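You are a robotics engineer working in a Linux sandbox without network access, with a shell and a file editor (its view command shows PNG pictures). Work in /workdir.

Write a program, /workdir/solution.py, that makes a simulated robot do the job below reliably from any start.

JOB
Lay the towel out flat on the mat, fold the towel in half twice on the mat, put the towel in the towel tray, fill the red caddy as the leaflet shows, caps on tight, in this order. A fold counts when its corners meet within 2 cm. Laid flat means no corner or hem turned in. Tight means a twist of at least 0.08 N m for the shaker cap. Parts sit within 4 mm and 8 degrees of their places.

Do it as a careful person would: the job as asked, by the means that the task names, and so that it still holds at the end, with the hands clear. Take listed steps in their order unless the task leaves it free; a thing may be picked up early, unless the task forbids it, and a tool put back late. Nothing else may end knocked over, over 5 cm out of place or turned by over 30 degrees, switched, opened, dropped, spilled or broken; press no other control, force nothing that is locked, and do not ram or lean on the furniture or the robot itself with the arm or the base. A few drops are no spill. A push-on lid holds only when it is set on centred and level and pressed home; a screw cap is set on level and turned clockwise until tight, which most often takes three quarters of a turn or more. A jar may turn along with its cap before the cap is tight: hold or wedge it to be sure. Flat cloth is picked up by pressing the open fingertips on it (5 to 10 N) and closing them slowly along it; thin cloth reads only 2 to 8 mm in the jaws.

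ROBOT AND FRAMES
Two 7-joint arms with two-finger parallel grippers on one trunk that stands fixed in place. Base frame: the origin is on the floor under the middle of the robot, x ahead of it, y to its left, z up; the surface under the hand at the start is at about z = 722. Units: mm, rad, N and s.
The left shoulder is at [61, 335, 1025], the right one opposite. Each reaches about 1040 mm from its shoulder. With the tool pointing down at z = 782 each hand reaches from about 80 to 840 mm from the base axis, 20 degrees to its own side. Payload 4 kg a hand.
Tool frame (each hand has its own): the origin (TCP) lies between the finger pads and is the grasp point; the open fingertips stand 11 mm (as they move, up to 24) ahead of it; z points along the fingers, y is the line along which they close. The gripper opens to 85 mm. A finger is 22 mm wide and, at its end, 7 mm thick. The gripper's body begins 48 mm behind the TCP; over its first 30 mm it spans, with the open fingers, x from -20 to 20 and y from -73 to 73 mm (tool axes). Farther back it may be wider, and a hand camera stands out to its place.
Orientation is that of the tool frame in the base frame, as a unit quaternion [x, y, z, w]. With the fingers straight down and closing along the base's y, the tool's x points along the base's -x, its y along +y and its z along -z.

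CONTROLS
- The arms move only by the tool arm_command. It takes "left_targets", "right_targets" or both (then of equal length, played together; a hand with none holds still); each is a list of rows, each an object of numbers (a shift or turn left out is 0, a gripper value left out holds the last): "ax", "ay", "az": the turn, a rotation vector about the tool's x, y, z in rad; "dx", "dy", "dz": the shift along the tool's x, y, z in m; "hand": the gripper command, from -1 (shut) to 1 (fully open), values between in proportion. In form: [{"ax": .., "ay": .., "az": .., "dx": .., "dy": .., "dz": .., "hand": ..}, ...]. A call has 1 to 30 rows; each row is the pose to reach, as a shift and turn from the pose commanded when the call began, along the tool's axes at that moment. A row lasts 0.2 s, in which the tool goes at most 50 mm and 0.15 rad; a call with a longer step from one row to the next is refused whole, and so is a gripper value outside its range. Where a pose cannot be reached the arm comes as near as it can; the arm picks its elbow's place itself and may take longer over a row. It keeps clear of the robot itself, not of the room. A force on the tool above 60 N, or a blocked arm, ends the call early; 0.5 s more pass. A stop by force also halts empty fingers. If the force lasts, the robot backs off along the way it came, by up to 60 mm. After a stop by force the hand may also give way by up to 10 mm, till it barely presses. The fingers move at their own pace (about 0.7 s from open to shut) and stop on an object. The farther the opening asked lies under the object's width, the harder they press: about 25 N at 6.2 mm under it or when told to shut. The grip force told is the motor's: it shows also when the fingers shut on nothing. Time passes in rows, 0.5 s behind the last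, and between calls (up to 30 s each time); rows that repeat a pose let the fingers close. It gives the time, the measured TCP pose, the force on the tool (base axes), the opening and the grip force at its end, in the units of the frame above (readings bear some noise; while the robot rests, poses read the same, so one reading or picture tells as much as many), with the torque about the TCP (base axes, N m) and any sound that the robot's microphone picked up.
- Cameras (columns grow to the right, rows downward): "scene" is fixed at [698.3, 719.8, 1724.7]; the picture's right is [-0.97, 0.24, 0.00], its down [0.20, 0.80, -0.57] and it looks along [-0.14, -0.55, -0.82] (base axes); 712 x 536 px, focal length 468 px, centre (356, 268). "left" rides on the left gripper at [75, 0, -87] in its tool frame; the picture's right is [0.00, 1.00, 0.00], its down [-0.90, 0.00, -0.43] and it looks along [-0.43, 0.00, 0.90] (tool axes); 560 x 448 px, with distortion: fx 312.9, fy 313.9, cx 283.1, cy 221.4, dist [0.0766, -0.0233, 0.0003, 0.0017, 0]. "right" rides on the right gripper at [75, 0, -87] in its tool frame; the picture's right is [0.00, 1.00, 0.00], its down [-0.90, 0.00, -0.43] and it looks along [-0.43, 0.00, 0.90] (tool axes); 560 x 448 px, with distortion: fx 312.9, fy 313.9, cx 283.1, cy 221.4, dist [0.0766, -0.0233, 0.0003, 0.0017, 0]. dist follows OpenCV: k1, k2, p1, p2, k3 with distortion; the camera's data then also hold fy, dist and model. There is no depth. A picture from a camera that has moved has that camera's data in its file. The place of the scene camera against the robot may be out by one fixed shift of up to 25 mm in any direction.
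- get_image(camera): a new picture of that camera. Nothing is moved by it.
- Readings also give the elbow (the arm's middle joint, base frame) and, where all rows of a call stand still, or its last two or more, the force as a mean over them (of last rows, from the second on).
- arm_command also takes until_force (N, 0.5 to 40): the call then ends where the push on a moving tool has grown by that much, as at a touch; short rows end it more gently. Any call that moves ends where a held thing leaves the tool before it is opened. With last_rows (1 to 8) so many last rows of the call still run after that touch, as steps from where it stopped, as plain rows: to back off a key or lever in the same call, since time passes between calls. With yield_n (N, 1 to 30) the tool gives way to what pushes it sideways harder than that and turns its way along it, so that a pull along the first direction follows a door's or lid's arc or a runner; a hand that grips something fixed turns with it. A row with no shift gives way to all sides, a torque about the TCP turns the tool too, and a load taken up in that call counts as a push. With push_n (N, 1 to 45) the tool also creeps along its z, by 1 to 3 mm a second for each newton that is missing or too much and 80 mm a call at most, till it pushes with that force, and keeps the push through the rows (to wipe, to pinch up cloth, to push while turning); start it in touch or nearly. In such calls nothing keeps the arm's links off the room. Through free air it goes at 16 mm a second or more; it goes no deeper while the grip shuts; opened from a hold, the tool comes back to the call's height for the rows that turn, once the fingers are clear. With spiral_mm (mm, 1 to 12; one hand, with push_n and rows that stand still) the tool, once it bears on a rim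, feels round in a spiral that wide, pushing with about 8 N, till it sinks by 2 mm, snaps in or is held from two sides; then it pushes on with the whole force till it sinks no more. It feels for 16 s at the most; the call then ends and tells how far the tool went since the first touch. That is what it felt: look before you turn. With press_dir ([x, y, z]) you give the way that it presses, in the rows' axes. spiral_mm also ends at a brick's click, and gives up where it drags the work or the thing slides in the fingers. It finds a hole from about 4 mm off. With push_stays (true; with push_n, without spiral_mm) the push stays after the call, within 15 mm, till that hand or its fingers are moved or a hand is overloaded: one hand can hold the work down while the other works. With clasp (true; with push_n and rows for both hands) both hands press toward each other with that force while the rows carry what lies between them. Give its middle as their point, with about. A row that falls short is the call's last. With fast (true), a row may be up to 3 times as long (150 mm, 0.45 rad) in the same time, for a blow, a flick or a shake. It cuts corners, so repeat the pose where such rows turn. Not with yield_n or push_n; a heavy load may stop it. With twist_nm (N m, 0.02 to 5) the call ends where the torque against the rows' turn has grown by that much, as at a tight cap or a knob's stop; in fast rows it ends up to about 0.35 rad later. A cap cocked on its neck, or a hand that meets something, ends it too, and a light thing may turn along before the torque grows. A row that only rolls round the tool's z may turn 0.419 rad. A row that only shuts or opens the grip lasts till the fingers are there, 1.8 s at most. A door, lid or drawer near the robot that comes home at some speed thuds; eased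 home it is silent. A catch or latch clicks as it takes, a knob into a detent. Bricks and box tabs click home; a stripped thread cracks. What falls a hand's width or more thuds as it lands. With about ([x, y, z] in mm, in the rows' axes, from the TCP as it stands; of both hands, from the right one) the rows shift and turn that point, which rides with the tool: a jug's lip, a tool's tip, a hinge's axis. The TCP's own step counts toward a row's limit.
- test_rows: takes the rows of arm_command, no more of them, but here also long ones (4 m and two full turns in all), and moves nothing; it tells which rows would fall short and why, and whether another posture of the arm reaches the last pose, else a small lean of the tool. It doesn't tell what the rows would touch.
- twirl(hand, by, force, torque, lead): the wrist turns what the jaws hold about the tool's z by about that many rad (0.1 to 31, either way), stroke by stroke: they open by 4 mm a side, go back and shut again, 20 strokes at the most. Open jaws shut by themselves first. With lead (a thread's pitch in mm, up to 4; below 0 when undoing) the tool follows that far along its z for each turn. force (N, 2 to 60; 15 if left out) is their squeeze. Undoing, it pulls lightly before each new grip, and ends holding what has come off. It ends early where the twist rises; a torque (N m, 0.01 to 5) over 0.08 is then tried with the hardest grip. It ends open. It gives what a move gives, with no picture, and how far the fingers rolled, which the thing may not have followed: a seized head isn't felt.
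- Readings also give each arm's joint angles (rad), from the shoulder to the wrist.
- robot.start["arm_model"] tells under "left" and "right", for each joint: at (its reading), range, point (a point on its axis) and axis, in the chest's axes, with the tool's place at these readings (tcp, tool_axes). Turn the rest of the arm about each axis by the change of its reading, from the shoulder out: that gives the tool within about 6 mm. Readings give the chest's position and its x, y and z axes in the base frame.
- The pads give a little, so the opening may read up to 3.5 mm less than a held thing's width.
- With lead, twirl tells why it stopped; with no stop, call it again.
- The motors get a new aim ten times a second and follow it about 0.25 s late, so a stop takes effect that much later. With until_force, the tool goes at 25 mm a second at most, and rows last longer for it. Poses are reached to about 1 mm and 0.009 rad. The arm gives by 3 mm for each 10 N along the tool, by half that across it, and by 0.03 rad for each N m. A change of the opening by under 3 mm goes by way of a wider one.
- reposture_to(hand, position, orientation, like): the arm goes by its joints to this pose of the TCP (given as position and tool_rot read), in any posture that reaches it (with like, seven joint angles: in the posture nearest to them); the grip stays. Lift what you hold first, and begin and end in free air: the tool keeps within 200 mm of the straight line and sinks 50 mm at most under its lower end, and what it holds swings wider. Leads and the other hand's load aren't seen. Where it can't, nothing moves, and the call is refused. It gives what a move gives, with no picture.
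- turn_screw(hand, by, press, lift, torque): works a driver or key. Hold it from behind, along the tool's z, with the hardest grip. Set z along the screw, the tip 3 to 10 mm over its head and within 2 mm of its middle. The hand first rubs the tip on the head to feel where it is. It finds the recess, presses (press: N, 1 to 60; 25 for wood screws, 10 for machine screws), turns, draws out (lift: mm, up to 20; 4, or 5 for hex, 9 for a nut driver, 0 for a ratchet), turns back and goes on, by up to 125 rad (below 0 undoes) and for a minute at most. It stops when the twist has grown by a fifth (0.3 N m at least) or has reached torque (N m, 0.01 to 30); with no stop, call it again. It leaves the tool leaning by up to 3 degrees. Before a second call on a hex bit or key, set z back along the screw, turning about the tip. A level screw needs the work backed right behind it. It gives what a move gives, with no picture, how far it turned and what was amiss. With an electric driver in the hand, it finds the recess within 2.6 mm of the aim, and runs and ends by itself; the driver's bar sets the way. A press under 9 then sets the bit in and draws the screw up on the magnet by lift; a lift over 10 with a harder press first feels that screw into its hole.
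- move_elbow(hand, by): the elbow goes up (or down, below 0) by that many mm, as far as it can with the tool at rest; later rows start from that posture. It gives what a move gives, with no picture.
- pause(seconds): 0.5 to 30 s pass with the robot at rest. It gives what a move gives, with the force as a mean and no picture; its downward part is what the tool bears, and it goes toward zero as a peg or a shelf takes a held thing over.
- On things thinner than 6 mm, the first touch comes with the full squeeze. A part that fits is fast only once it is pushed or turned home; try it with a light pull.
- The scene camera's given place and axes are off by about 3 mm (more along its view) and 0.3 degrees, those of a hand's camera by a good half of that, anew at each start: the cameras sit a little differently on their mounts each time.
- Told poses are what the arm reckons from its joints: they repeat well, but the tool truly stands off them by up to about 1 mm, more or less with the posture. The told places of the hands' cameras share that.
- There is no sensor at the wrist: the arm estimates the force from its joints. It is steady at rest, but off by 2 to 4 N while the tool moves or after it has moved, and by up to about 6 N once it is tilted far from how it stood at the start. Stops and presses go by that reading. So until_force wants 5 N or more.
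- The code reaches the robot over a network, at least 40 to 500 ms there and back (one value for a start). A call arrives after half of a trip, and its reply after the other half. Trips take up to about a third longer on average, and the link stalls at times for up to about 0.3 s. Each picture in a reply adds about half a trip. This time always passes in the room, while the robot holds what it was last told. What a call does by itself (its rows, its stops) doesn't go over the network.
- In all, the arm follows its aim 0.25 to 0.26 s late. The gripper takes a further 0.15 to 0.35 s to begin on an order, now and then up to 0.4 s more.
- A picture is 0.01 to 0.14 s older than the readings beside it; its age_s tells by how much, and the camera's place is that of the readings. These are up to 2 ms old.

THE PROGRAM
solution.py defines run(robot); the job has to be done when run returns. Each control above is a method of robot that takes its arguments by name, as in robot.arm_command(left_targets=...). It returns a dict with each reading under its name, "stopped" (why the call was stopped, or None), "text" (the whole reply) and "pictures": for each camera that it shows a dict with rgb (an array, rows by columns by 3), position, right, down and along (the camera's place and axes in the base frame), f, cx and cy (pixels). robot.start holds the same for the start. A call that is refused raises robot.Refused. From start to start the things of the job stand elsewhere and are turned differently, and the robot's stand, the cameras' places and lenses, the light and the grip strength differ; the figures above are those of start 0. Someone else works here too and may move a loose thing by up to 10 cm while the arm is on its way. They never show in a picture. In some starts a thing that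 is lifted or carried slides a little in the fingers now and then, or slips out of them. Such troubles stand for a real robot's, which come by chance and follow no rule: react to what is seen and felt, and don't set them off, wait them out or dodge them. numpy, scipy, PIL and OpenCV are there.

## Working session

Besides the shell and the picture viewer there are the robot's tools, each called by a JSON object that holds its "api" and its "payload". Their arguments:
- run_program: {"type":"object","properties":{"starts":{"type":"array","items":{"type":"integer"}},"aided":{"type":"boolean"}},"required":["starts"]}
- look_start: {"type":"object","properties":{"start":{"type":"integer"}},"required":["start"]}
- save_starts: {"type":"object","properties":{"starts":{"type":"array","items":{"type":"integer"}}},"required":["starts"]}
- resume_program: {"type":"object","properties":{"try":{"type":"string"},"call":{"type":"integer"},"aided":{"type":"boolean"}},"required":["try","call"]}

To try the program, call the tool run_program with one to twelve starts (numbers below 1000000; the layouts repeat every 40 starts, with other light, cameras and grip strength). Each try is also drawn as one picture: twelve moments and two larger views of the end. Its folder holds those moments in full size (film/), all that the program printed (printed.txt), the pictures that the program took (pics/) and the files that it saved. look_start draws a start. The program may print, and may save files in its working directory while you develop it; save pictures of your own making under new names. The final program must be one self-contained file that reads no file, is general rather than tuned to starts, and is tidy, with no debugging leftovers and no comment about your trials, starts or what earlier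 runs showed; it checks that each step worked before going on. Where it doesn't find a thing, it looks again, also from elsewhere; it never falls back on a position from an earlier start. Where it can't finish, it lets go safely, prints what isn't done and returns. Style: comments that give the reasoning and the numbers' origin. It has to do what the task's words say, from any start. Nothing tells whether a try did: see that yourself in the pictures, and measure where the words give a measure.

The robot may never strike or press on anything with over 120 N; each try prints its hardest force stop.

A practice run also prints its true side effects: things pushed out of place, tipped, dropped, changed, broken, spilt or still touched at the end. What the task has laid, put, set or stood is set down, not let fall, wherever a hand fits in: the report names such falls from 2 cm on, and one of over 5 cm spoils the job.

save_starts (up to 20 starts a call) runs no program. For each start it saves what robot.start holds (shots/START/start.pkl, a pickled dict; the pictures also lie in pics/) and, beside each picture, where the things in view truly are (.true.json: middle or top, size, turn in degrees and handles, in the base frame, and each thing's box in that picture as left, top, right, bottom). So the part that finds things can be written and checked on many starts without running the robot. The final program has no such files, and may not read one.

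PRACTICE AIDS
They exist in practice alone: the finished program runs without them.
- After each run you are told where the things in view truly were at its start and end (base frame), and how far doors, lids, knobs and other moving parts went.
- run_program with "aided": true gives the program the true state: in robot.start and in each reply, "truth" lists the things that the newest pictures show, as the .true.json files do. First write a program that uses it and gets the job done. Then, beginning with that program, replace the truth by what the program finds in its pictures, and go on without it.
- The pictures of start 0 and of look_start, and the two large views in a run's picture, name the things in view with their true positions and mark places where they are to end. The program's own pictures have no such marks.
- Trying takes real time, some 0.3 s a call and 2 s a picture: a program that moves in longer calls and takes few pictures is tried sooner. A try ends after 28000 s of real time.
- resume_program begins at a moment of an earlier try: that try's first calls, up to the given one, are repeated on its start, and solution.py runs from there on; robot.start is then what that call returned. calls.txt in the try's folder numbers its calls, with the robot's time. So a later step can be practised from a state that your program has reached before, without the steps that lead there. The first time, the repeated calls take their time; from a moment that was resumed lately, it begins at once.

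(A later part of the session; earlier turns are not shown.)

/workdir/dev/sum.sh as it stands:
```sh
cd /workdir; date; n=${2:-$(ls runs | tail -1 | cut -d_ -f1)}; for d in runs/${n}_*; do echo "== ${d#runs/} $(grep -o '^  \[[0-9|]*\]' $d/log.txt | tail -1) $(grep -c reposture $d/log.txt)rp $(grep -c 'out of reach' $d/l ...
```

```bash
cd /workdir && sed -i 's/cut -c1-150/cut -c1-${3:-150}/' dev/sum.sh; bash dev/sum.sh '^R [^s]|Error|line|^< lower' '' 330 | sed 's/stopped in row/S/; s/the force on the tool changed by as much as[^]]*//; s/the commanded pose is now the measured one//' | awk '/^< lower/{printf "L%s ",$3;next}1'
```

```text
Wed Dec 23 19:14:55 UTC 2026
== 021_start41   [391|327] 4rp 3oor
R cal True [-0.9,-2.3,-1.4,1.3,-1.2,0.7]
  [57|49] n18 l [504,365,743]>[504,364,750] w53.4 F[0,-1,0] {'until_force': 6.0} ["S 18 (left hand): ]
L1.6 R in hazard 1.6 [-59.3,-30.7,3.0,1.0,135.0]
  [80|67] n15 l [540,327,771]>[540,327,797] w44.1 F[2,0,-1] {'until_force': 6.0} ["S 7 (left hand): ]
L21.28 R in absorb 2.4 [-53.1,28.7,4.0,1.0,101.0]
R lost the eyewash bottle slipped out of the fingers
R lost the eyewash bottle slipped out of the fingers
R failed the hand can't take the eyewash bottle where it is
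  [225|175] n15 l [477,234,784]>[476,233,791] w30.0 F[1,-1,1] {'until_force': 6.0} ["S 15 (left hand): ]
L1.91 R in bag ro 1.9 [63.5,26.1,5.0,1.0,163.0]
  [251|195] n14 l [462,308,775]>[462,307,781] w44.1 F[-2,-2,1] {'until_force': 6.0} ["S 14 (left hand): ]
L0.95 R in glove  1.0 [13.7,-28.3,4.0,1.0,-125.0]
  [276|215] n15 l [431,263,780]>[432,262,786] w21.1 F[1,-1,1] {'until_force': 6.0} ["S 14 (left hand): ]
L1.12 R in test s 1.1 [65.1,-30.1,5.0,1.0,167.0]
  [295|231] n12 l [544,328,808]>[545,328,824] w36.3 F[0,-1,-2] {'until_force': 6.0} ["S 8 (left hand): ]
L11.31 R touch z 11.3 F [0,-1,-2] Tz -0.2 [-53.3,27.4,77.0,1.0,113.0] [1.0,102.0] ["S 8 (left hand): ]
R twirl z 8.9 F [1,0,-1] Tz -0.11 [-52.8,26.5,74.0,1.0,-116.0] [1.0,-117.0] ['fingers rolled: 3.997','strokes: 3']
R twirl z 8.5 F [2,-1,-1] Tz -0.08 [-52.8,26.5,73.0,1.0,14.0] [1.0,103.0] ['fingers rolled: 3.997','strokes: 3']
R twirl z 8.3 F [1,0,-2] Tz -0.17 [-52.8,26.5,73.0,1.0,145.0] [1.0,-30.0] ['fingers rolled: 3.997','strokes: 3']
R end z 53.7 F [1,0,-1] Tz -0.15 [-52.8,26.5,73.0,1.0,145.0] [1.0,-30.0] []
L-4.85 R touch z -4.8 F [0,1,0] Tz -0.01 [8.3,26.5,56.0,0.0,45.0] [90.0,-114.0] []
R push10 z -30.1 F [0,-2,1] Tz -0.01 [8.3,26.5,31.0,0.0,45.0] [90.0,-114.0] []
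R push20 z -33.1 F [-1,-1,19] Tz -0.15 [7.9,28.8,28.0,0.0,45.0] [90.0,-114.0] []
R push30 z -33.5 F [-3,0,29] Tz -0.1 [8.2,30.1,28.0,1.0,45.0] [90.0,-114.0] []
R end z 20.6 F [1,-1,-2] Tz -0.17 [9.0,30.7,6.0,1.0,42.0] [90.0,-114.0] []
== 021_start74   [360|306] 1rp 0oor
R cal True [1.2,0.9,-1.1,0.9,-0.2,-0.1]
  [58|49] n18 l [283,441,744]>[282,440,748] w54.0 F[1,-1,2] {'until_force': 6.0} ["S 18 (left hand): ]
L-0.13 R in hazard -0.1 [-60.2,-27.3,5.0,0.0,-43.0]
  [82|68] n14 l [338,429,772]>[338,429,776] w43.9 F[1,-1,2] {'until_force': 6.0} ["S 14 (left hand): ]
L-0.5 R in absorb -0.5 [-52.2,30.4,5.0,0.0,142.0]
  [104|85] n15 l [332,365,773]>[332,366,777] w35.6 F[2,0,1] {'until_force': 6.0} ["S 15 (left hand): ]
L-0.26 R in eyewas -0.3 [11.0,28.8,5.0,0.0,40.0]
L-1.7 R lost the bag roll has moved
  [164|138] n15 l [328,314,783]>[329,313,787] w29.9 F[0,0,1] {'until_force': 6.0} ["S 15 (left hand): ]
L-1.22 R in bag ro -1.2 [63.1,29.5,5.0,0.0,48.0]
  [184|155] n15 l [279,367,776]>[279,368,795] w24.5 F[1,0,2] {'until_force': 6.0} ["S 9 (left hand): ]
L14.02 R in glove  -1.1 [14.1,-30.1,5.0,0.0,85.0]
  [213|179] n15 l [275,315,779]>[276,315,783] w21.2 F[2,0,1] {'until_force': 6.0} ["S 15 (left hand): ]
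L-1.18 R in test s -1.2 [65.0,-26.5,5.0,0.0,-156.0]
  [234|196] n12 l [337,429,808]>[337,428,820] w36.7 F[2,-1,1] {'until_force': 6.0} ["S 9 (left hand): ]
L6.36 R touch z 6.4 F [2,-1,1] Tz -0.01 [-51.1,28.5,74.0,0.0,-18.0] [0.0,142.0] ["S 9 (left hand): ]
R twirl z 4.2 F [0,-1,0] Tz -0.01 [-51.2,29.5,73.0,0.0,112.0] [0.0,92.0] ['fingers rolled: 3.997','strokes: 2']
R twirl z 3.8 F [1,0,0] Tz 0.02 [-52.2,29.4,72.0,0.0,-117.0] [0.0,-63.0] ['fingers rolled: 3.997','strokes: 3']
R twirl z 3.7 F [0,-1,1] Tz 0.02 [-52.2,29.4,72.0,0.0,14.0] [0.0,121.0] ['fingers rolled: 3.997','strokes: 3']
R end z 48.4 F [1,0,0] Tz -0.04 [-52.2,29.4,72.0,0.0,14.0] [0.0,121.0] []
R lost the fingers missed the dust cap
  [348|290] n12 l [333,365,803]>[333,366,823] w26.6 F[1,-1,1] {'until_force': 6.0} ["S 6 (left hand): ]
L15.17 R touch z 15.2 F [1,-1,1] Tz -0.05 [10.9,29.8,78.0,1.0,58.0] [0.0,40.0] ["S 6 (left hand): ]
R push10 z 7.6 F [0,0,9] Tz 0.04 [11.0,28.8,71.0,0.0,58.0] [0.0,39.0] []
R push20 z 6.2 F [-1,0,21] Tz 0.01 [11.0,28.8,70.0,0.0,58.0] [0.0,39.0] ['heard: snap']
R push30 z -0.2 F [-1,0,26] Tz 0.02 [11.0,28.8,70.0,1.0,64.0] [0.0,40.0] []
R end z 36.0 F [1,-1,0] Tz -0.15 [11.1,27.8,70.0,0.0,64.0] [0.0,40.0] []
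== 021_start86   [19|17] 0rp 0oor
R EXC ,in run
  File "solution.py",line 1509,in body
  File "solution.py",line 1471,in g
  File "solution.py",line 1212,in calibrate
TypeError: 'NoneType' object is not subscriptable
== 021_start94   [392|344] 0rp 0oor
R cal True [-3.7,-0.3,-1.1,1.9,-2.2,-1.1]
  [55|52] n18 l [533,368,745]>[534,368,754] w51.2 F[3,2,0] {'until_force': 6.0} ["S 16 (left hand): ]
L4.38 R in hazard 4.4 [-58.9,-28.2,5.0,0.0,0.0]
  [79|71] n15 l [564,317,772]>[564,317,779] w43.6 F[1,0,1] {'until_force': 6.0} ["S 15 (left hand): ]
L1.95 R in absorb 1.9 [-50.6,28.1,5.0,0.0,47.0]
R lost the eyewash bottle slipped out of the fingers
  [137|115] n14 l [516,277,773]>[516,277,779] w35.6 F[0,0,-1] {'until_force': 6.0} ["S 14 (left hand): ]
L1.68 R in eyewas 1.7 [11.9,29.0,5.0,0.0,-113.0]
  [162|133] n14 l [475,244,783]>[475,244,789] w30.0 F[1,0,1] {'until_force': 6.0} ["S 14 (left hand): ]
L1.4 R in bag ro 1.4 [63.9,28.0,5.0,0.0,103.0]
  [182|148] n8 l [603,479,772]>[602,480,776] w24.8 F[0,1,0] {'until_force': 6.0} ["S 8 (left hand): ]
L-0.21 R lost the glove pack slipped out of the fingers
  [236|189] n15 l [478,320,776]>[478,320,783] w24.8 F[0,0,0] {'until_force': 6.0} ["S 14 (left hand): ]
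L1.69 R in glove  1.7 [15.0,-27.6,5.0,0.0,39.0]
  [257|205] n15 l [439,287,779]>[439,286,804] w21.2 F[1,0,2] {'until_force': 6.0} ["S 6 (left hand): ]
L20.39 R in test s 0.2 [66.2,-27.9,5.0,0.0,94.0]
  [296|240] n8 l [605,480,740]>[605,480,745] w36.8 F[0,0,0] {'until_force': 6.0} ["S 8 (left hand): ]
L-0.0   [318|258] n12 l [565,316,807]>[565,316,822] w36.8 F[3,0,0] {'until_force': 6.0} ["S 9 (left hand): ]
L9.46 R touch z 9.5 F [3,0,0] Tz 0.17 [-52.0,28.0,74.0,0.0,-30.0] [0.0,47.0] ["S 9 (left hand): ]
R turn z 7.7 F [0,0,13] Tz -0.06 [-52.0,28.0,74.0,0.0,-122.0] [0.0,46.0] []
R turn z 0.7 F [3,1,10] Tz 0.04 [-52.8,28.6,73.0,0.0,147.0] [0.0,45.0] []
R turn z -4.3 F [0,1,2] Tz 0.02 [-52.8,28.6,73.0,0.0,135.0] [0.0,39.0] ['S 5 (left hand): the torque grew by the amount asked; ']
R turn z -4.2 F [0,-1,0] Tz -0.02 [-53.4,27.8,73.0,0.0,133.0] [0.0,39.0] ['S 4 (left hand): the torque grew by the amount asked; ']
R turn z -3.7 F [2,0,0] Tz 0.02 [-52.6,27.2,73.0,0.0,123.0] [0.0,37.0] ['S 5 (left hand): the torque grew by the amount asked; ']
R end z 41.9 F [1,1,0] Tz -0.11 [-52.6,27.2,73.0,0.0,123.0] [0.0,37.0] []
  [379|326] n12 l [516,276,803]>[516,276,827] w26.8 F[1,0,0] {'until_force': 6.0} ["S 5 (left hand): ]
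L18.93 R touch z 18.9 F [1,0,0] Tz -0.02 [11.7,30.4,79.0,1.0,-52.0] [0.0,-113.0] ["S 5 (left hand): ]
R push10 z 10.0 F [1,1,9] Tz -0.02 [11.0,31.0,70.0,2.0,-51.0] [2.0,-113.0] ['heard: snap']
R push20 z 8.1 F [-3,2,20] Tz -0.09 [10.3,30.2,70.0,1.0,-51.0] [1.0,-113.0] []
R push30 z 1.3 F [-3,2,29] Tz 0.08 [10.3,30.2,70.0,1.0,-51.0] [1.0,-113.0] []
R end z 31.1 F [1,0,2] Tz -0.05 [10.5,28.8,70.0,0.0,-51.0] [0.0,-112.0] []
```

```bash
cd /workdir && ls -la src dev runs | head -120 && wc -l src/*.py && cat src/a_base.py
```

```text
dev:
total 11060
drwxr-xr-x 2 agent agent    4096 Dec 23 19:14 .
drwxr-xr-x 9 agent agent    4096 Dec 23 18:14 ..
-rw-r--r-- 1 agent agent  340578 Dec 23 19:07 a.png
-rw-r--r-- 1 agent agent 2532723 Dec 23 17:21 b.png
-rw-r--r-- 1 agent agent    1458 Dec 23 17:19 base0.py
-rw-r--r-- 1 agent agent    2270 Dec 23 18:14 dbg.py
-rw-r--r-- 1 agent agent    1934 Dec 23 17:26 e1.py
-rw-r--r-- 1 agent agent    4016 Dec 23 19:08 e10.py
-rw-r--r-- 1 agent agent    2689 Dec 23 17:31 e2.py
-rw-r--r-- 1 agent agent    1225 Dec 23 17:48 e3.py
-rw-r--r-- 1 agent agent     589 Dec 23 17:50 e4.py
-rw-r--r-- 1 agent agent     740 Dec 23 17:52 e5.py
-rw-r--r-- 1 agent agent     235 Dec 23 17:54 e6.py
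-rw-r--r-- 1 agent agent    1509 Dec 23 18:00 e7.py
-rw-r--r-- 1 agent agent     270 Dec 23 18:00 e8.py
-rw-r--r-- 1 agent agent    1205 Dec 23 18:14 e9.py
-rw-r--r-- 1 agent agent    5062 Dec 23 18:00 ec.py
-rw-r--r-- 1 agent agent    2106 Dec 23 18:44 f1.py
-rw-r--r-- 1 agent agent    1807 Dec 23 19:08 f2.py
-rw-r--r-- 1 agent agent    1452 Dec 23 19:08 kdbg.py
-rw-r--r-- 1 agent agent     151 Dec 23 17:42 last.sh
-rw-r--r-- 1 agent agent    2026 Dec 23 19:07 lib.py
-rw-r--r-- 1 agent agent 4158734 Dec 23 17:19 m0.png
-rw-r--r-- 1 agent agent 4160117 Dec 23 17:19 m1.png
-rw-r--r-- 1 agent agent     111 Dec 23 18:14 mk.sh
-rw-r--r-- 1 agent agent     636 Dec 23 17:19 mont.py
-rw-r--r-- 1 agent agent    1066 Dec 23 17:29 show.py
-rw-r--r-- 1 agent agent     306 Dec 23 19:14 sum.sh
-rw-r--r-- 1 agent agent     729 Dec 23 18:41 surv.py
-rw-r--r-- 1 agent agent     802 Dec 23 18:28 t1.py
-rw-r--r-- 1 agent agent    1067 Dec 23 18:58 t2.py
-rw-r--r-- 1 agent agent     162 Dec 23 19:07 t3.py
-rw-r--r-- 1 agent agent     411 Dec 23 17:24 truth.py

runs:
total 272
drwxr-xr-x 68 agent agent 4096 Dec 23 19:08 .
drwxr-xr-x  9 agent agent 4096 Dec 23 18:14 ..
drwxr-xr-x  3 agent agent 4096 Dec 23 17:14 002_start1
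drwxr-xr-x  4 agent agent 4096 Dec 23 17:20 004_start0
drwxr-xr-x  4 agent agent 4096 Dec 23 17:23 005_start10
drwxr-xr-x  4 agent agent 4096 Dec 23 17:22 005_start3
drwxr-xr-x  4 agent agent 4096 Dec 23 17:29 006_start10
drwxr-xr-x  4 agent agent 4096 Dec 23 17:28 006_start18
drwxr-xr-x  4 agent agent 4096 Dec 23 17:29 006_start21
drwxr-xr-x  4 agent agent 4096 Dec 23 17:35 007_start1
drwxr-xr-x  4 agent agent 4096 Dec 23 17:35 007_start18
drwxr-xr-x  4 agent agent 4096 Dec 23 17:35 007_start21
drwxr-xr-x  4 agent agent 4096 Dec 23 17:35 007_start25
drwxr-xr-x  4 agent agent 4096 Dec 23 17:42 008_start18
drwxr-xr-x  4 agent agent 4096 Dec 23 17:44 009_start18
drwxr-xr-x  4 agent agent 4096 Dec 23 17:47 010_start18
drwxr-xr-x  4 agent agent 4096 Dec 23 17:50 011_start18
drwxr-xr-x  4 agent agent 4096 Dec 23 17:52 012_start18
drwxr-xr-x  4 agent agent 4096 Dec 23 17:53 013_start18
drwxr-xr-x  4 agent agent 4096 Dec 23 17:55 014_start18
drwxr-xr-x  4 agent agent 4096 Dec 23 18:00 015_start18
drwxr-xr-x  4 agent agent 4096 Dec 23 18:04 016_start18
drwxr-xr-x  4 agent agent 4096 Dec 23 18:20 017_start0
drwxr-xr-x  4 agent agent 4096 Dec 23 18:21 017_start1
drwxr-xr-x  4 agent agent 4096 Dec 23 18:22 017_start10
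drwxr-xr-x  4 agent agent 4096 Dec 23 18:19 017_start16
drwxr-xr-x  4 agent agent 4096 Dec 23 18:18 017_start18
drwxr-xr-x  4 agent agent 4096 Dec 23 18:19 017_start20
drwxr-xr-x  4 agent agent 4096 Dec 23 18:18 017_start21
drwxr-xr-x  4 agent agent 4096 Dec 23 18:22 017_start25
drwxr-xr-x  4 agent agent 4096 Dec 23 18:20 017_start32
drwxr-xr-x  4 agent agent 4096 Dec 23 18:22 017_start33
drwxr-xr-x  4 agent agent 4096 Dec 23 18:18 017_start36
drwxr-xr-x  4 agent agent 4096 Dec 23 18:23 017_start7
drwxr-xr-x  4 agent agent 4096 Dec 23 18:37 018_start0
drwxr-xr-x  4 agent agent 4096 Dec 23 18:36 018_start1
drwxr-xr-x  4 agent agent 4096 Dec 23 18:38 018_start10
drwxr-xr-x  4 agent agent 4096 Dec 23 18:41 018_start16
drwxr-xr-x  4 agent agent 4096 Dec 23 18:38 018_start18
drwxr-xr-x  4 agent agent 4096 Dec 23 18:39 018_start20
drwxr-xr-x  4 agent agent 4096 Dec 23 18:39 018_start21
drwxr-xr-x  4 agent agent 4096 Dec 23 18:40 018_start25
drwxr-xr-x  4 agent agent 4096 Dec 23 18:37 018_start32
drwxr-xr-x  4 agent agent 4096 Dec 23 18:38 018_start33
drwxr-xr-x  4 agent agent 4096 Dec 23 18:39 018_start36
drwxr-xr-x  4 agent agent 4096 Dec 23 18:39 018_start7
drwxr-xr-x  4 agent agent 4096 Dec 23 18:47 019_start107
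drwxr-xr-x  4 agent agent 4096 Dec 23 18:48 019_start117
drwxr-xr-x  4 agent agent 4096 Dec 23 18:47 019_start123
drwxr-xr-x  4 agent agent 4096 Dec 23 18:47 019_start140
drwxr-xr-x  4 agent agent 4096 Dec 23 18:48 019_start40
drwxr-xr-x  4 agent agent 4096 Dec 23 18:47 019_start41
drwxr-xr-x  4 agent agent 4096 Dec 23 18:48 019_start53
drwxr-xr-x  4 agent agent 4096 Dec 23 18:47 019_start65
drwxr-xr-x  4 agent agent 4096 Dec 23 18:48 019_start72
drwxr-xr-x  4 agent agent 4096 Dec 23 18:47 019_start74
drwxr-xr-x  4 agent agent 4096 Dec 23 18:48 019_start86
drwxr-xr-x  4 agent agent 4096 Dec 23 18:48 019_start94
drwxr-xr-x  4 agent agent 4096 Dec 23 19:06 020_start40
drwxr-xr-x  4 agent agent 4096 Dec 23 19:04 020_start41
drwxr-xr-x  4 agent agent 4096 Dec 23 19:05 020_start53
drwxr-xr-x  4 agent agent 4096 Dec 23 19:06 020_start65
drwxr-xr-x  4 agent agent 4096 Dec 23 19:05 020_start72
drwxr-xr-x  4 agent agent 4096 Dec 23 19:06 020_start94
drwxr-xr-x  4 agent agent 4096 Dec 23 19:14 021_start41
drwxr-xr-x  4 agent agent 4096 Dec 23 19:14 021_start74
drwxr-xr-x  4 agent agent 4096 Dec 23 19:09 021_start86
drwxr-xr-x  4 agent agent 4096 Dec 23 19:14 021_start94

src:
total 96
drwxr-xr-x 2 agent agent  4096 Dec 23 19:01 .
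drwxr-xr-x 9 agent agent  4096 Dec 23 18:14 ..
-rw-r--r-- 1 agent agent 13074 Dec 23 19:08 a_base.py
-rw-r--r-- 1 agent agent  6679 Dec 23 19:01 b_view.py
-rw-r--r-- 1 agent agent  1532 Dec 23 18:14 c_table.py
-rw-r--r-- 1 agent agent 20902 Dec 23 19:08 d_towel.py
-rw-r--r-- 1 agent agent 11247 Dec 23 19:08 e_shapes.py
-rw-r--r-- 1 agent agent  5114 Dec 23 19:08 f_caddy.py
-rw-r--r-- 1 agent agent 16291 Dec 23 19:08 g_kit.py
  306 src/a_base.py
  133 src/b_view.py
   31 src/c_table.py
  388 src/d_towel.py
  174 src/e_shapes.py
   85 src/f_caddy.py
  306 src/g_kit.py
 1423 total
import copy
import functools
import itertools

import numpy as np
import cv2
from scipy import ndimage
from scipy.optimize import least_squares
from scipy.spatial.transform import Rotation

HANDS = ("left", "right")
OTHER = {"left": "right", "right": "left"}
SIDE = {"left": 1.0, "right": -1.0}
UP = np.array([0.0, 0.0, 1.0])
DOWN = np.diag([-1.0, 1.0, -1.0])   # fingers down, closing along y, camera toward the robot
MAT_Z = 722.0                       # the working surface, from the robot's description
TABLE_Z = 720.0                     # the mat is 2 mm thick
FULL_OPEN = 85.0
FINGERTIP = 24.0                    # how far the half-shut fingertips stand ahead of the TCP

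# Sizes in mm, measured with the hands' cameras.
MAT_SIZE = np.array([540.0, 520.0])
TOWEL = (395.0, 295.0)
PINCH_OPENING = 50.0                # a narrower pinch doesn't raise a ridge in flat cloth
HANG_Z = 1430.0                     # hung from here by a corner, the towel leaves room for a hand below


class Failed(Exception):
    """A step could not be done; the text says which."""


def vec(*values):
    return np.array(values, float)


def norm(v):
    return float(np.linalg.norm(v))


def unit(v):
    return np.asarray(v, float) / max(norm(v), 1e-9)


def at(xy, z):
    return vec(xy[0], xy[1], z)


def heading(angle):
    return vec(np.cos(angle), np.sin(angle))


def angle_of(v):
    return float(np.arctan2(v[1], v[0]))


def left_of(v):
    return vec(-v[1], v[0])


def wrap(angle, period=2 * np.pi):
    return (angle + period / 2) % period - period / 2


def turn(rotvec):
    return Rotation.from_rotvec(rotvec).as_matrix()


def rotvec_of(matrix):
    return Rotation.from_matrix(matrix).as_rotvec()


def tool(yaw, lean=(0.0, 0.0)):
    """Orientation with the camera on the side `yaw`, the fingers swung from straight down
    toward the level direction `lean` by that vector's length (rad)."""
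    return turn([lean[1], -lean[0], 0.0]) @ turn([0.0, 0.0, yaw - np.pi]) @ DOWN


def yaw_and_lean(rot):
    """The inverse of tool()."""
    z = rot[:, 2]
    lean = unit(z[:2]) * np.arccos(np.clip(-z[2], -1.0, 1.0))
    upright = turn([lean[1], -lean[0], 0.0]).T @ rot
    return angle_of(upright[:, 0]), lean


class Kinematics:
    """One arm as shoulder ball, elbow hinge and wrist ball, built from the robot's own model."""

    def __init__(self, start, hand):
        model = start["arm_model"][hand]
        chest, axes = vec(*start["chest position"]), np.array(start["chest axes"], float).T
        self.q0 = vec(*model["at"])
        self.limits = np.array(model["range"], float)
        self.points = np.array(model["point"], float) @ axes.T + chest
        self.axes = np.array([unit(a) for a in model["axis"]]) @ axes.T
        self.tcp0 = axes @ vec(*model["tcp"]) + chest
        self.rot0 = axes @ np.array(model["tool_axes"], float).T
        self.shoulder = self.points[1]
        self.upper = norm(self.points[3] - self.points[1])
        self.fore = norm(self.points[5] - self.points[3])
        self.hand_length = norm(self.tcp0 - self.points[5])

    def forward(self, q):
        """TCP, orientation, and the joints' points and axes at the angles q."""
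        rot, shift, points, axes = np.eye(3), np.zeros(3), [], []
        steps = turn(self.axes * (q - self.q0)[:, None])
        for point, axis, step in zip(self.points, self.axes, steps):
            points.append(rot @ point + shift)
            axes.append(rot @ axis)
            shift = shift + rot @ (point - step @ point)
            rot = rot @ step
        return rot @ self.tcp0 + shift, rot @ self.rot0, np.array(points), np.array(axes)

    def wrist(self, pos, rot):
        return pos - rot[:, 2] * self.hand_length

    def azimuth(self, pos, rot):
        return angle_of(self.wrist(pos, rot) - self.shoulder)

    def elbow(self, pos, rot):
        """The elbow at its highest place for this pose; None if the wrist is out of range."""
        line = self.wrist(pos, rot) - self.shoulder
        d = norm(line)
        if not 265.0 < d < self.upper + self.fore - 8.0:
            return None
        along = (d * d + self.upper ** 2 - self.fore ** 2) / (2 * d)
        rise = unit(UP - line * line[2] / (d * d))
        return self.shoulder + line * along / d + rise * np.sqrt(self.upper ** 2 - along ** 2)

    def wrist_angles(self, pos, rot):
        """The three wrist angles of the elbow-up posture, up to their signs; None if too far."""
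        elbow = self.elbow(pos, rot)
        if elbow is None:
            return None
        fore = unit(self.wrist(pos, rot) - elbow)
        level = unit(np.cross(UP, self.wrist(pos, rot) - self.shoulder))
        hinge = unit(np.cross(fore, rot[:, 2]))
        outer = np.cross(rot[:, 2], hinge)
        return vec(np.arctan2(np.cross(level, hinge) @ fore, level @ hinge),
                   np.arccos(np.clip(fore @ rot[:, 2], -1.0, 1.0)),
                   np.arctan2(np.cross(outer, rot[:, 0]) @ rot[:, 2], outer @ rot[:, 0]))

    def reaches(self, pos, rot, margin=0.1):
        """Whether the elbow-up posture takes this pose with the wrist inside its ranges."""
        angles = self.wrist_angles(pos, rot)
        return angles is not None and bool(np.all(np.abs(angles) < self.limits[4:, 1] - margin))

    def posture(self, pos, rot):
        """Joint angles for this pose with the elbow up and the arm not twisted."""
        elbow = self.elbow(pos, rot)

        def error(q):
            p, r, points, _ = self.forward(q)
            away = np.zeros(3) if elbow is None else (points[3] - elbow) * 0.1
            return np.r_[p - pos, 300.0 * rotvec_of(r @ rot.T), away]
        low, high = self.limits[:, 0] + 0.01, self.limits[:, 1] - 0.01
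        seeds = [vec(self.azimuth(pos, rot), 0.5, 0.0, 1.5, 0.0, 1.0, roll) for roll in (0.0, -2.2, 2.2)]
        fits = [least_squares(error, np.clip(s, low, high), bounds=(low, high), max_nfev=40) for s in seeds]
        return min(fits, key=lambda fit: fit.cost).x


class Arms:
    """Moves the two hands through poses given in the base frame."""

    def __init__(self, robot):
        self.robot = robot
        self.last = robot.start
        self.kin = {h: Kinematics(robot.start, h) for h in HANDS}
        self.camera_error = {h: np.zeros(6) for h in HANDS}
        self.mount = {}     # each camera's place and axes in its tool frame, focal length, middle row
        for hand in HANDS:
            view, (pos, rot) = View(robot.start["pictures"][hand]), self.pose(hand)
            self.mount[hand] = (rot.T @ (view.origin - pos), view.axes @ rot, *view.matrix[1, 1:])

    def pose(self, hand):
        return (vec(*self.last[hand + "_position"]),
                Rotation.from_quat(self.last[hand + "_tool_rot"]).as_matrix())

    def pos(self, hand):
        return self.pose(hand)[0]

    def width(self, hand):
        return float(self.last[hand + "_grip_width"])

    def force(self, hand):
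        return vec(*self.last[hand + "_contact_force"])

    def line(self, hand, pos, rot=None, step=45.0, start=None, rows=1):
        """Poses along a straight line. The last joint has a gap in its range where the camera
        faces the shoulder, so the yaw goes the way round that does not cross it."""
        p0, r0 = start or self.pose(hand)
        rot = r0 if rot is None else rot
        pos = np.asarray(pos, float)
        (y0, l0), (y1, l1) = yaw_and_lean(r0), yaw_and_lean(rot)

        def poses(spin):
            swing = np.hypot(spin, norm(l1 - l0)) + 0.5 * min(abs(spin), norm(l1 - l0))
            n = int(max(rows, np.ceil(norm(pos - p0) / step), np.ceil(swing / 0.14)))
            return [(p0 + (pos - p0) * t, tool(y0 + spin * t, l0 + (l1 - l0) * t))
                    for t in np.arange(1, n + 1) / n]

        def crosses_gap(path):
            angles = [self.kin[hand].wrist_angles(*p) for p in [(p0, r0)] + path]
            rolls = [a[2] for a in angles if a is not None]
            return any(abs(a - b) > np.pi and min(abs(a), abs(b)) > 2.5 for a, b in zip(rolls, rolls[1:]))
        spin = wrap(y1 - y0)
        path = poses(spin)
        if abs(spin) > 0.5 and crosses_gap(path):
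            return poses(spin - np.sign(spin) * 2 * np.pi)
        return path

    def route(self, hand, stops, step=45.0):
        """Lines through several (position, orientation) stops."""
        path = []
        for pos, rot in stops:
            path += self.line(hand, pos, rot, step, path[-1] if path else None)
        return path

    def play(self, paths, grips=None, **options):
        """Runs one list of poses per hand, side by side. grips: opening in mm per hand, one value
        or one per row. Rows count from the measured pose, so that the arm's sag doesn't add up.
        Returns False if a call ended early."""
        n = max(len(p) for p in paths.values())
        for first in range(0, n, 30):
            call = {}
            for hand, path in paths.items():
                p0, r0 = self.pose(hand)
                rows = []
                for i in range(first, min(first + 30, n)):
                    pos, rot = path[min(i, len(path) - 1)]
                    values = np.r_[r0.T @ (pos - p0) / 1000.0, rotvec_of(r0.T @ rot)]
                    row = dict(zip(("dx", "dy", "dz", "ax", "ay", "az"), values.tolist()))
                    if grips and hand in grips:
                        widths = np.atleast_1d(grips[hand])
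                        width = widths[min(i, len(widths) - 1)]
                        row["hand"] = float(np.clip(2.0 * width / FULL_OPEN - 1.0, -1.0, 1.0))
                    rows.append(row)
                call[hand + "_targets"] = rows
            self.last = self.robot.arm_command(**call, **options)
            if self.last["stopped"] is not None or "out of reach" in self.last["text"]:
                return False
        return True

    def move(self, hand, pos, rot=None, grip=None, step=45.0, **options):
        return self.play({hand: self.line(hand, pos, rot, step)},
                         None if grip is None else {hand: grip}, **options)

    def move_both(self, goals, grips=None, step=45.0, **options):
        """Straight lines that begin and end together. goals: (position, orientation) per hand."""
        n = max(len(self.line(h, *g, step)) for h, g in goals.items())
        return self.play({h: self.line(h, *g, step, rows=n) for h, g in goals.items()}, grips, **options)

    def grip(self, hands, width, **options):
        hands = [hands] if isinstance(hands, str) else hands
        return self.play({h: [self.pose(h)] for h in hands}, {h: width for h in hands}, **options)

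    def pause(self, seconds=0.5):
        self.last = self.robot.pause(seconds=seconds)

    def picture(self, camera):
        return self.robot.get_image(camera=camera)["pictures"][camera]

    def look(self, hand):
        return View(self.picture(hand)).corrected(self.camera_error[hand])

    def settle_posture(self, hand):
        """Brings a hand in free air back to the elbow-up posture, if the arm has strayed from that."""
        kin, (pos, rot) = self.kin[hand], self.pose(hand)
        elbow = kin.elbow(pos, rot)
        if elbow is None or norm(elbow - vec(*self.last[hand + "_elbow"])) < 170.0:
            return
        self.reposture(hand, pos, rot)

    def reposture(self, hand, pos, rot):
        kin = self.kin[hand]
        like = kin.posture(pos, rot)
        try:
            self.last = self.robot.reposture_to(hand=hand, position=pos.tolist(), like=like.tolist(),
                                                orientation=Rotation.from_matrix(rot).as_quat().tolist())
        except self.robot.Refused:
            return False
        return True

    def travel(self, goals, grips=None):
        """Takes hands through free air. A hand that the straight line leaves short goes by its joints."""
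        if not self.move_both(goals, grips):
            for hand, (pos, rot) in goals.items():
                if not self.move(hand, pos, rot) and not self.reposture(hand, pos, rot):
                    raise Failed("the %s hand can't get to %s" % (hand, np.round(pos)))
        for hand in goals:
            self.settle_posture(hand)

    def look_pose(self, hand, point, distance, yaw=None, row=150.0):
        """The pose, as upright as the arm's reach allows, in which the hand's camera has `point`
        that far away in the middle of this picture row (the fingers hide the rows below 255)."""
        kin, (place, axes, focal, middle) = self.kin[hand], self.mount[hand]
        outward = unit((point - kin.shoulder)[:2])
        yaw = angle_of(outward) if yaw is None else yaw
        ray = unit(axes[2] + axes[1] * (row - middle) / focal)
        upright = heading(yaw) * np.arctan2(-ray[0], ray[2])
        for lean in sorted(np.arange(-0.6, 1.2, 0.05), key=abs):
            rot = tool(yaw, upright + outward * lean)
            pos = point - rot @ (place + ray * distance)
            if kin.reaches(pos, rot):
                return pos, rot
        raise Failed("the %s camera can't be aimed at %s" % (hand, np.round(point)))
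```

```bash
cd /workdir && cat src/b_view.py src/c_table.py
```

```text
class View:
    """One picture with the geometry of its camera."""

    def __init__(self, picture):
        self.rgb = np.asarray(picture["rgb"], np.float32)
        self.origin = vec(*picture["position"])
        axes = np.array([picture[k] for k in ("right", "down", "along")], float)
        u, _, vt = np.linalg.svd(axes)
        self.axes = u @ vt
        self.matrix = np.array([[picture["f"], 0.0, picture["cx"]],
                                [0.0, picture.get("fy", picture["f"]), picture["cy"]], [0.0, 0.0, 1.0]])
        self.dist = np.array(picture.get("dist", np.zeros(5)), float)
        self.height, self.width = self.rgb.shape[:2]
        self.last_row = 420.0       # below this the gripper, or what it holds, is in the way

    def corrected(self, error):
        """The same picture with the camera shifted (mm) and turned (mm at 300 mm) in its own axes."""
        view = copy.copy(self)
        view.origin, view.axes = self.origin + error[:3] @ self.axes, turn(error[3:] / 300.0) @ self.axes
        return view

    def project(self, points):
        """Pixels of base-frame points; points behind the camera land far outside the picture."""
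        local = (np.asarray(points, float) - self.origin) @ self.axes.T
        depth = np.maximum(local[..., 2], 1e-3)
        x, y = np.clip(local[..., 0] / depth, -1.6, 1.6), np.clip(local[..., 1] / depth, -1.6, 1.6)
        k1, k2, p1, p2, k3 = self.dist
        r2 = x * x + y * y
        radial = 1.0 + np.minimum(r2, 1.6) * (k1 + np.minimum(r2, 1.6) * (k2 + np.minimum(r2, 1.6) * k3))
        u = x * radial + 2 * p1 * x * y + p2 * (r2 + 2 * x * x)
        v = y * radial + p1 * (r2 + 2 * y * y) + 2 * p2 * x * y
        return np.stack([u * self.matrix[0, 0] + self.matrix[0, 2],
                         v * self.matrix[1, 1] + self.matrix[1, 2]], -1)

    def rays(self, pixels):
        pixels = np.asarray(pixels, np.float64).reshape(-1, 1, 2)
        flat = cv2.undistortPoints(pixels, self.matrix, self.dist).reshape(-1, 2)
        rays = np.c_[flat, np.ones(len(flat))] @ self.axes
        return rays / np.linalg.norm(rays, axis=1, keepdims=True)

    def on_plane(self, pixels, z):
        rays = self.rays(pixels)
        return self.origin + rays * ((z - self.origin[2]) / np.minimum(rays[:, 2], -1e-3))[:, None]

    def colours(self):
        return colours_of(self.rgb)

    def colours_at(self, points):
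        """The colour in which the picture shows each point, and whether it shows it at all."""
        pixels = self.project(points)
        seen = ~self.hidden(pixels)
        u, v = (np.where(seen, pixels[..., i] + 0.5, 0.0).astype(int) for i in (0, 1))
        return np.where(seen, self.colours[v, u], OTHER_COLOUR), seen

    def hidden(self, pixels):
        """Where a hand's camera sees nothing of the table: past its border or behind the open fingers."""
        u, v = pixels[..., 0], pixels[..., 1]
        fingers = (v > 252.0) & (np.abs(u - self.matrix[0, 2]) > 98.0)
        return (u < 2.0) | (u > self.width - 3.0) | (v < 2.0) | (v > self.last_row) | fingers


def yellowness(rgb):
    """Above 0 on yellow: red and green about equal, and both well over blue. Overexposed yellow pales."""
    r, g, b = rgb[..., 0], rgb[..., 1], rgb[..., 2]
    over_blue = 0.76 * g + 0.8 * np.maximum(g - 215.0, 0.0) - b - 4.0
    return np.minimum(np.minimum(over_blue, 3.0 * (g - 0.66 * r)), 3.0 * (1.16 * r - g))


def contours_of(score, least=30.0):
    """Outer borders of the regions where a picture of scores is above 0, to a third of a pixel,
    the largest first."""
    fine = cv2.resize(cv2.GaussianBlur(score, (0, 0), 0.6), None, fx=3, fy=3, interpolation=cv2.INTER_LINEAR)
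    found = cv2.findContours((fine > 0).astype(np.uint8), cv2.RETR_EXTERNAL, cv2.CHAIN_APPROX_NONE)[0]
    found = sorted((c for c in found if cv2.contourArea(c) > 9 * least), key=cv2.contourArea, reverse=True)
    return [(c[:, 0] - 1.0) / 3.0 for c in found]


def area_of(polygon):
    return 0.5 * float(np.sum(polygon[:, 0] * np.roll(polygon[:, 1], -1) - polygon[:, 1] * np.roll(polygon[:, 0], -1)))


def resampled(polygon, step):
    """A closed line with evenly spaced points, anticlockwise."""
    polygon = ndimage.uniform_filter1d(polygon, 3, axis=0, mode="wrap")
    closed = np.vstack([polygon, polygon[:1]])[::1 if area_of(polygon) > 0 else -1]
    along = np.r_[0.0, np.cumsum(np.linalg.norm(np.diff(closed, axis=0), axis=1))]
    marks = np.arange(0.0, along[-1], step)
    return np.stack([np.interp(marks, along, closed[:, i]) for i in (0, 1)], 1)


def tips_of(line, span, widest):
    """Indices of the outward points of an anticlockwise line whose angle, taken `span` points to
    either side, is under `widest`."""
    before, after = np.roll(line, span, 0) - line, np.roll(line, -span, 0) - line
    angle = np.arctan2(after[:, 0] * before[:, 1] - after[:, 1] * before[:, 0], np.sum(after * before, 1))
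    angle = angle % (2 * np.pi)
    return np.flatnonzero((angle < widest) & (angle == ndimage.minimum_filter1d(angle, span + 1, mode="wrap")))


def fit_line(points):
    """A point and the direction of the line through most of the points; outliers lose their weight."""
    weights = np.ones(len(points))
    for _ in range(6):
        middle = weights @ points / weights.sum()
        along = np.linalg.svd((points - middle) * np.sqrt(weights)[:, None], full_matrices=False)[2][0]
        weights = 1.0 / (1.0 + ((points - middle) @ left_of(along) / 1.5) ** 2)
    return middle, along * np.sign(along @ (points[-1] - points[0]) + 1e-9)


def crossing(a, b):
    """Where two lines, each a point and a direction, cross."""
    return a[0] + a[1] * ((b[0] - a[0]) @ left_of(b[1])) / (a[1] @ left_of(b[1]))


def carve(views, points):
    """Those points that no picture shows beside the towel and all but one show on it. Far things
    that are yellow too shift between the pictures, and so drop out."""
    seen = np.zeros(len(points), int)
    for view in views:
        mask = cv2.dilate((yellowness(cv2.GaussianBlur(view.rgb, (0, 0), 0.8)) > 0).astype(np.uint8), np.ones((3, 3)))
        pixels = view.project(points)
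        u, v = (np.clip(np.round(pixels[:, i]).astype(int), 0, n - 1) for i, n in ((0, view.width), (1, view.height)))
        on = (mask[v, u] > 0) & (np.abs(pixels - np.c_[u, v]).max(1) < 1.0)
        keep = on | view.hidden(pixels)
        points, seen = points[keep], (seen + on)[keep]
    return points[seen >= max(len(views) - 1, min(len(views), 2))]


def grid(low, high, step):
    return np.stack(np.meshgrid(*(np.arange(a, b, step) for a, b in zip(low, high)), indexing="ij"), -1).reshape(-1, len(low))


class Chart:
    """A level window on the table. x grows with the row and y with the column."""

    def __init__(self, low, high, step):
        self.low, self.step = vec(*low), step
        self.xy = np.stack(np.meshgrid(np.arange(low[0], high[0], step), np.arange(low[1], high[1], step),
                                       indexing="ij"), -1)

    def sample(self, view, image, z):
        """A picture's values on the plane at height z, and where that plane is seen."""
        pixels = view.project(np.dstack([self.xy, np.full(self.xy.shape[:2], z)])).astype(np.float32)
        return cv2.remap(image, pixels[..., 0], pixels[..., 1], cv2.INTER_LINEAR), ~view.hidden(pixels)


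def find_mat(views):
    """The middle of the blue mat. Its edges are where the share of blue drops, so things on it don't matter."""
    chart = Chart((150.0, -450.0), (1050.0, 550.0), 3.0)
    blue = np.zeros(chart.xy.shape[:2], bool)
    for view in views:
        r, b = view.rgb[..., 0], view.rgb[..., 2]
        score, seen = chart.sample(view, 0.8 * b - r - 8.0, MAT_Z)
        blue |= seen & (score > 0)
    labels, count = ndimage.label(ndimage.binary_opening(blue, iterations=3))
    if count == 0:
        return None
    blue = labels == 1 + np.argmax(np.bincount(labels.ravel())[1:])
    ends = [np.flatnonzero(blue.sum(axis) > 90.0 / chart.step)[[0, -1]] for axis in (1, 0)]
    ends = chart.low[:, None] + np.array(ends) * chart.step
    return ends.mean(1) if np.all(np.abs(ends[:, 1] - ends[:, 0] - MAT_SIZE) < 40.0) else None
```

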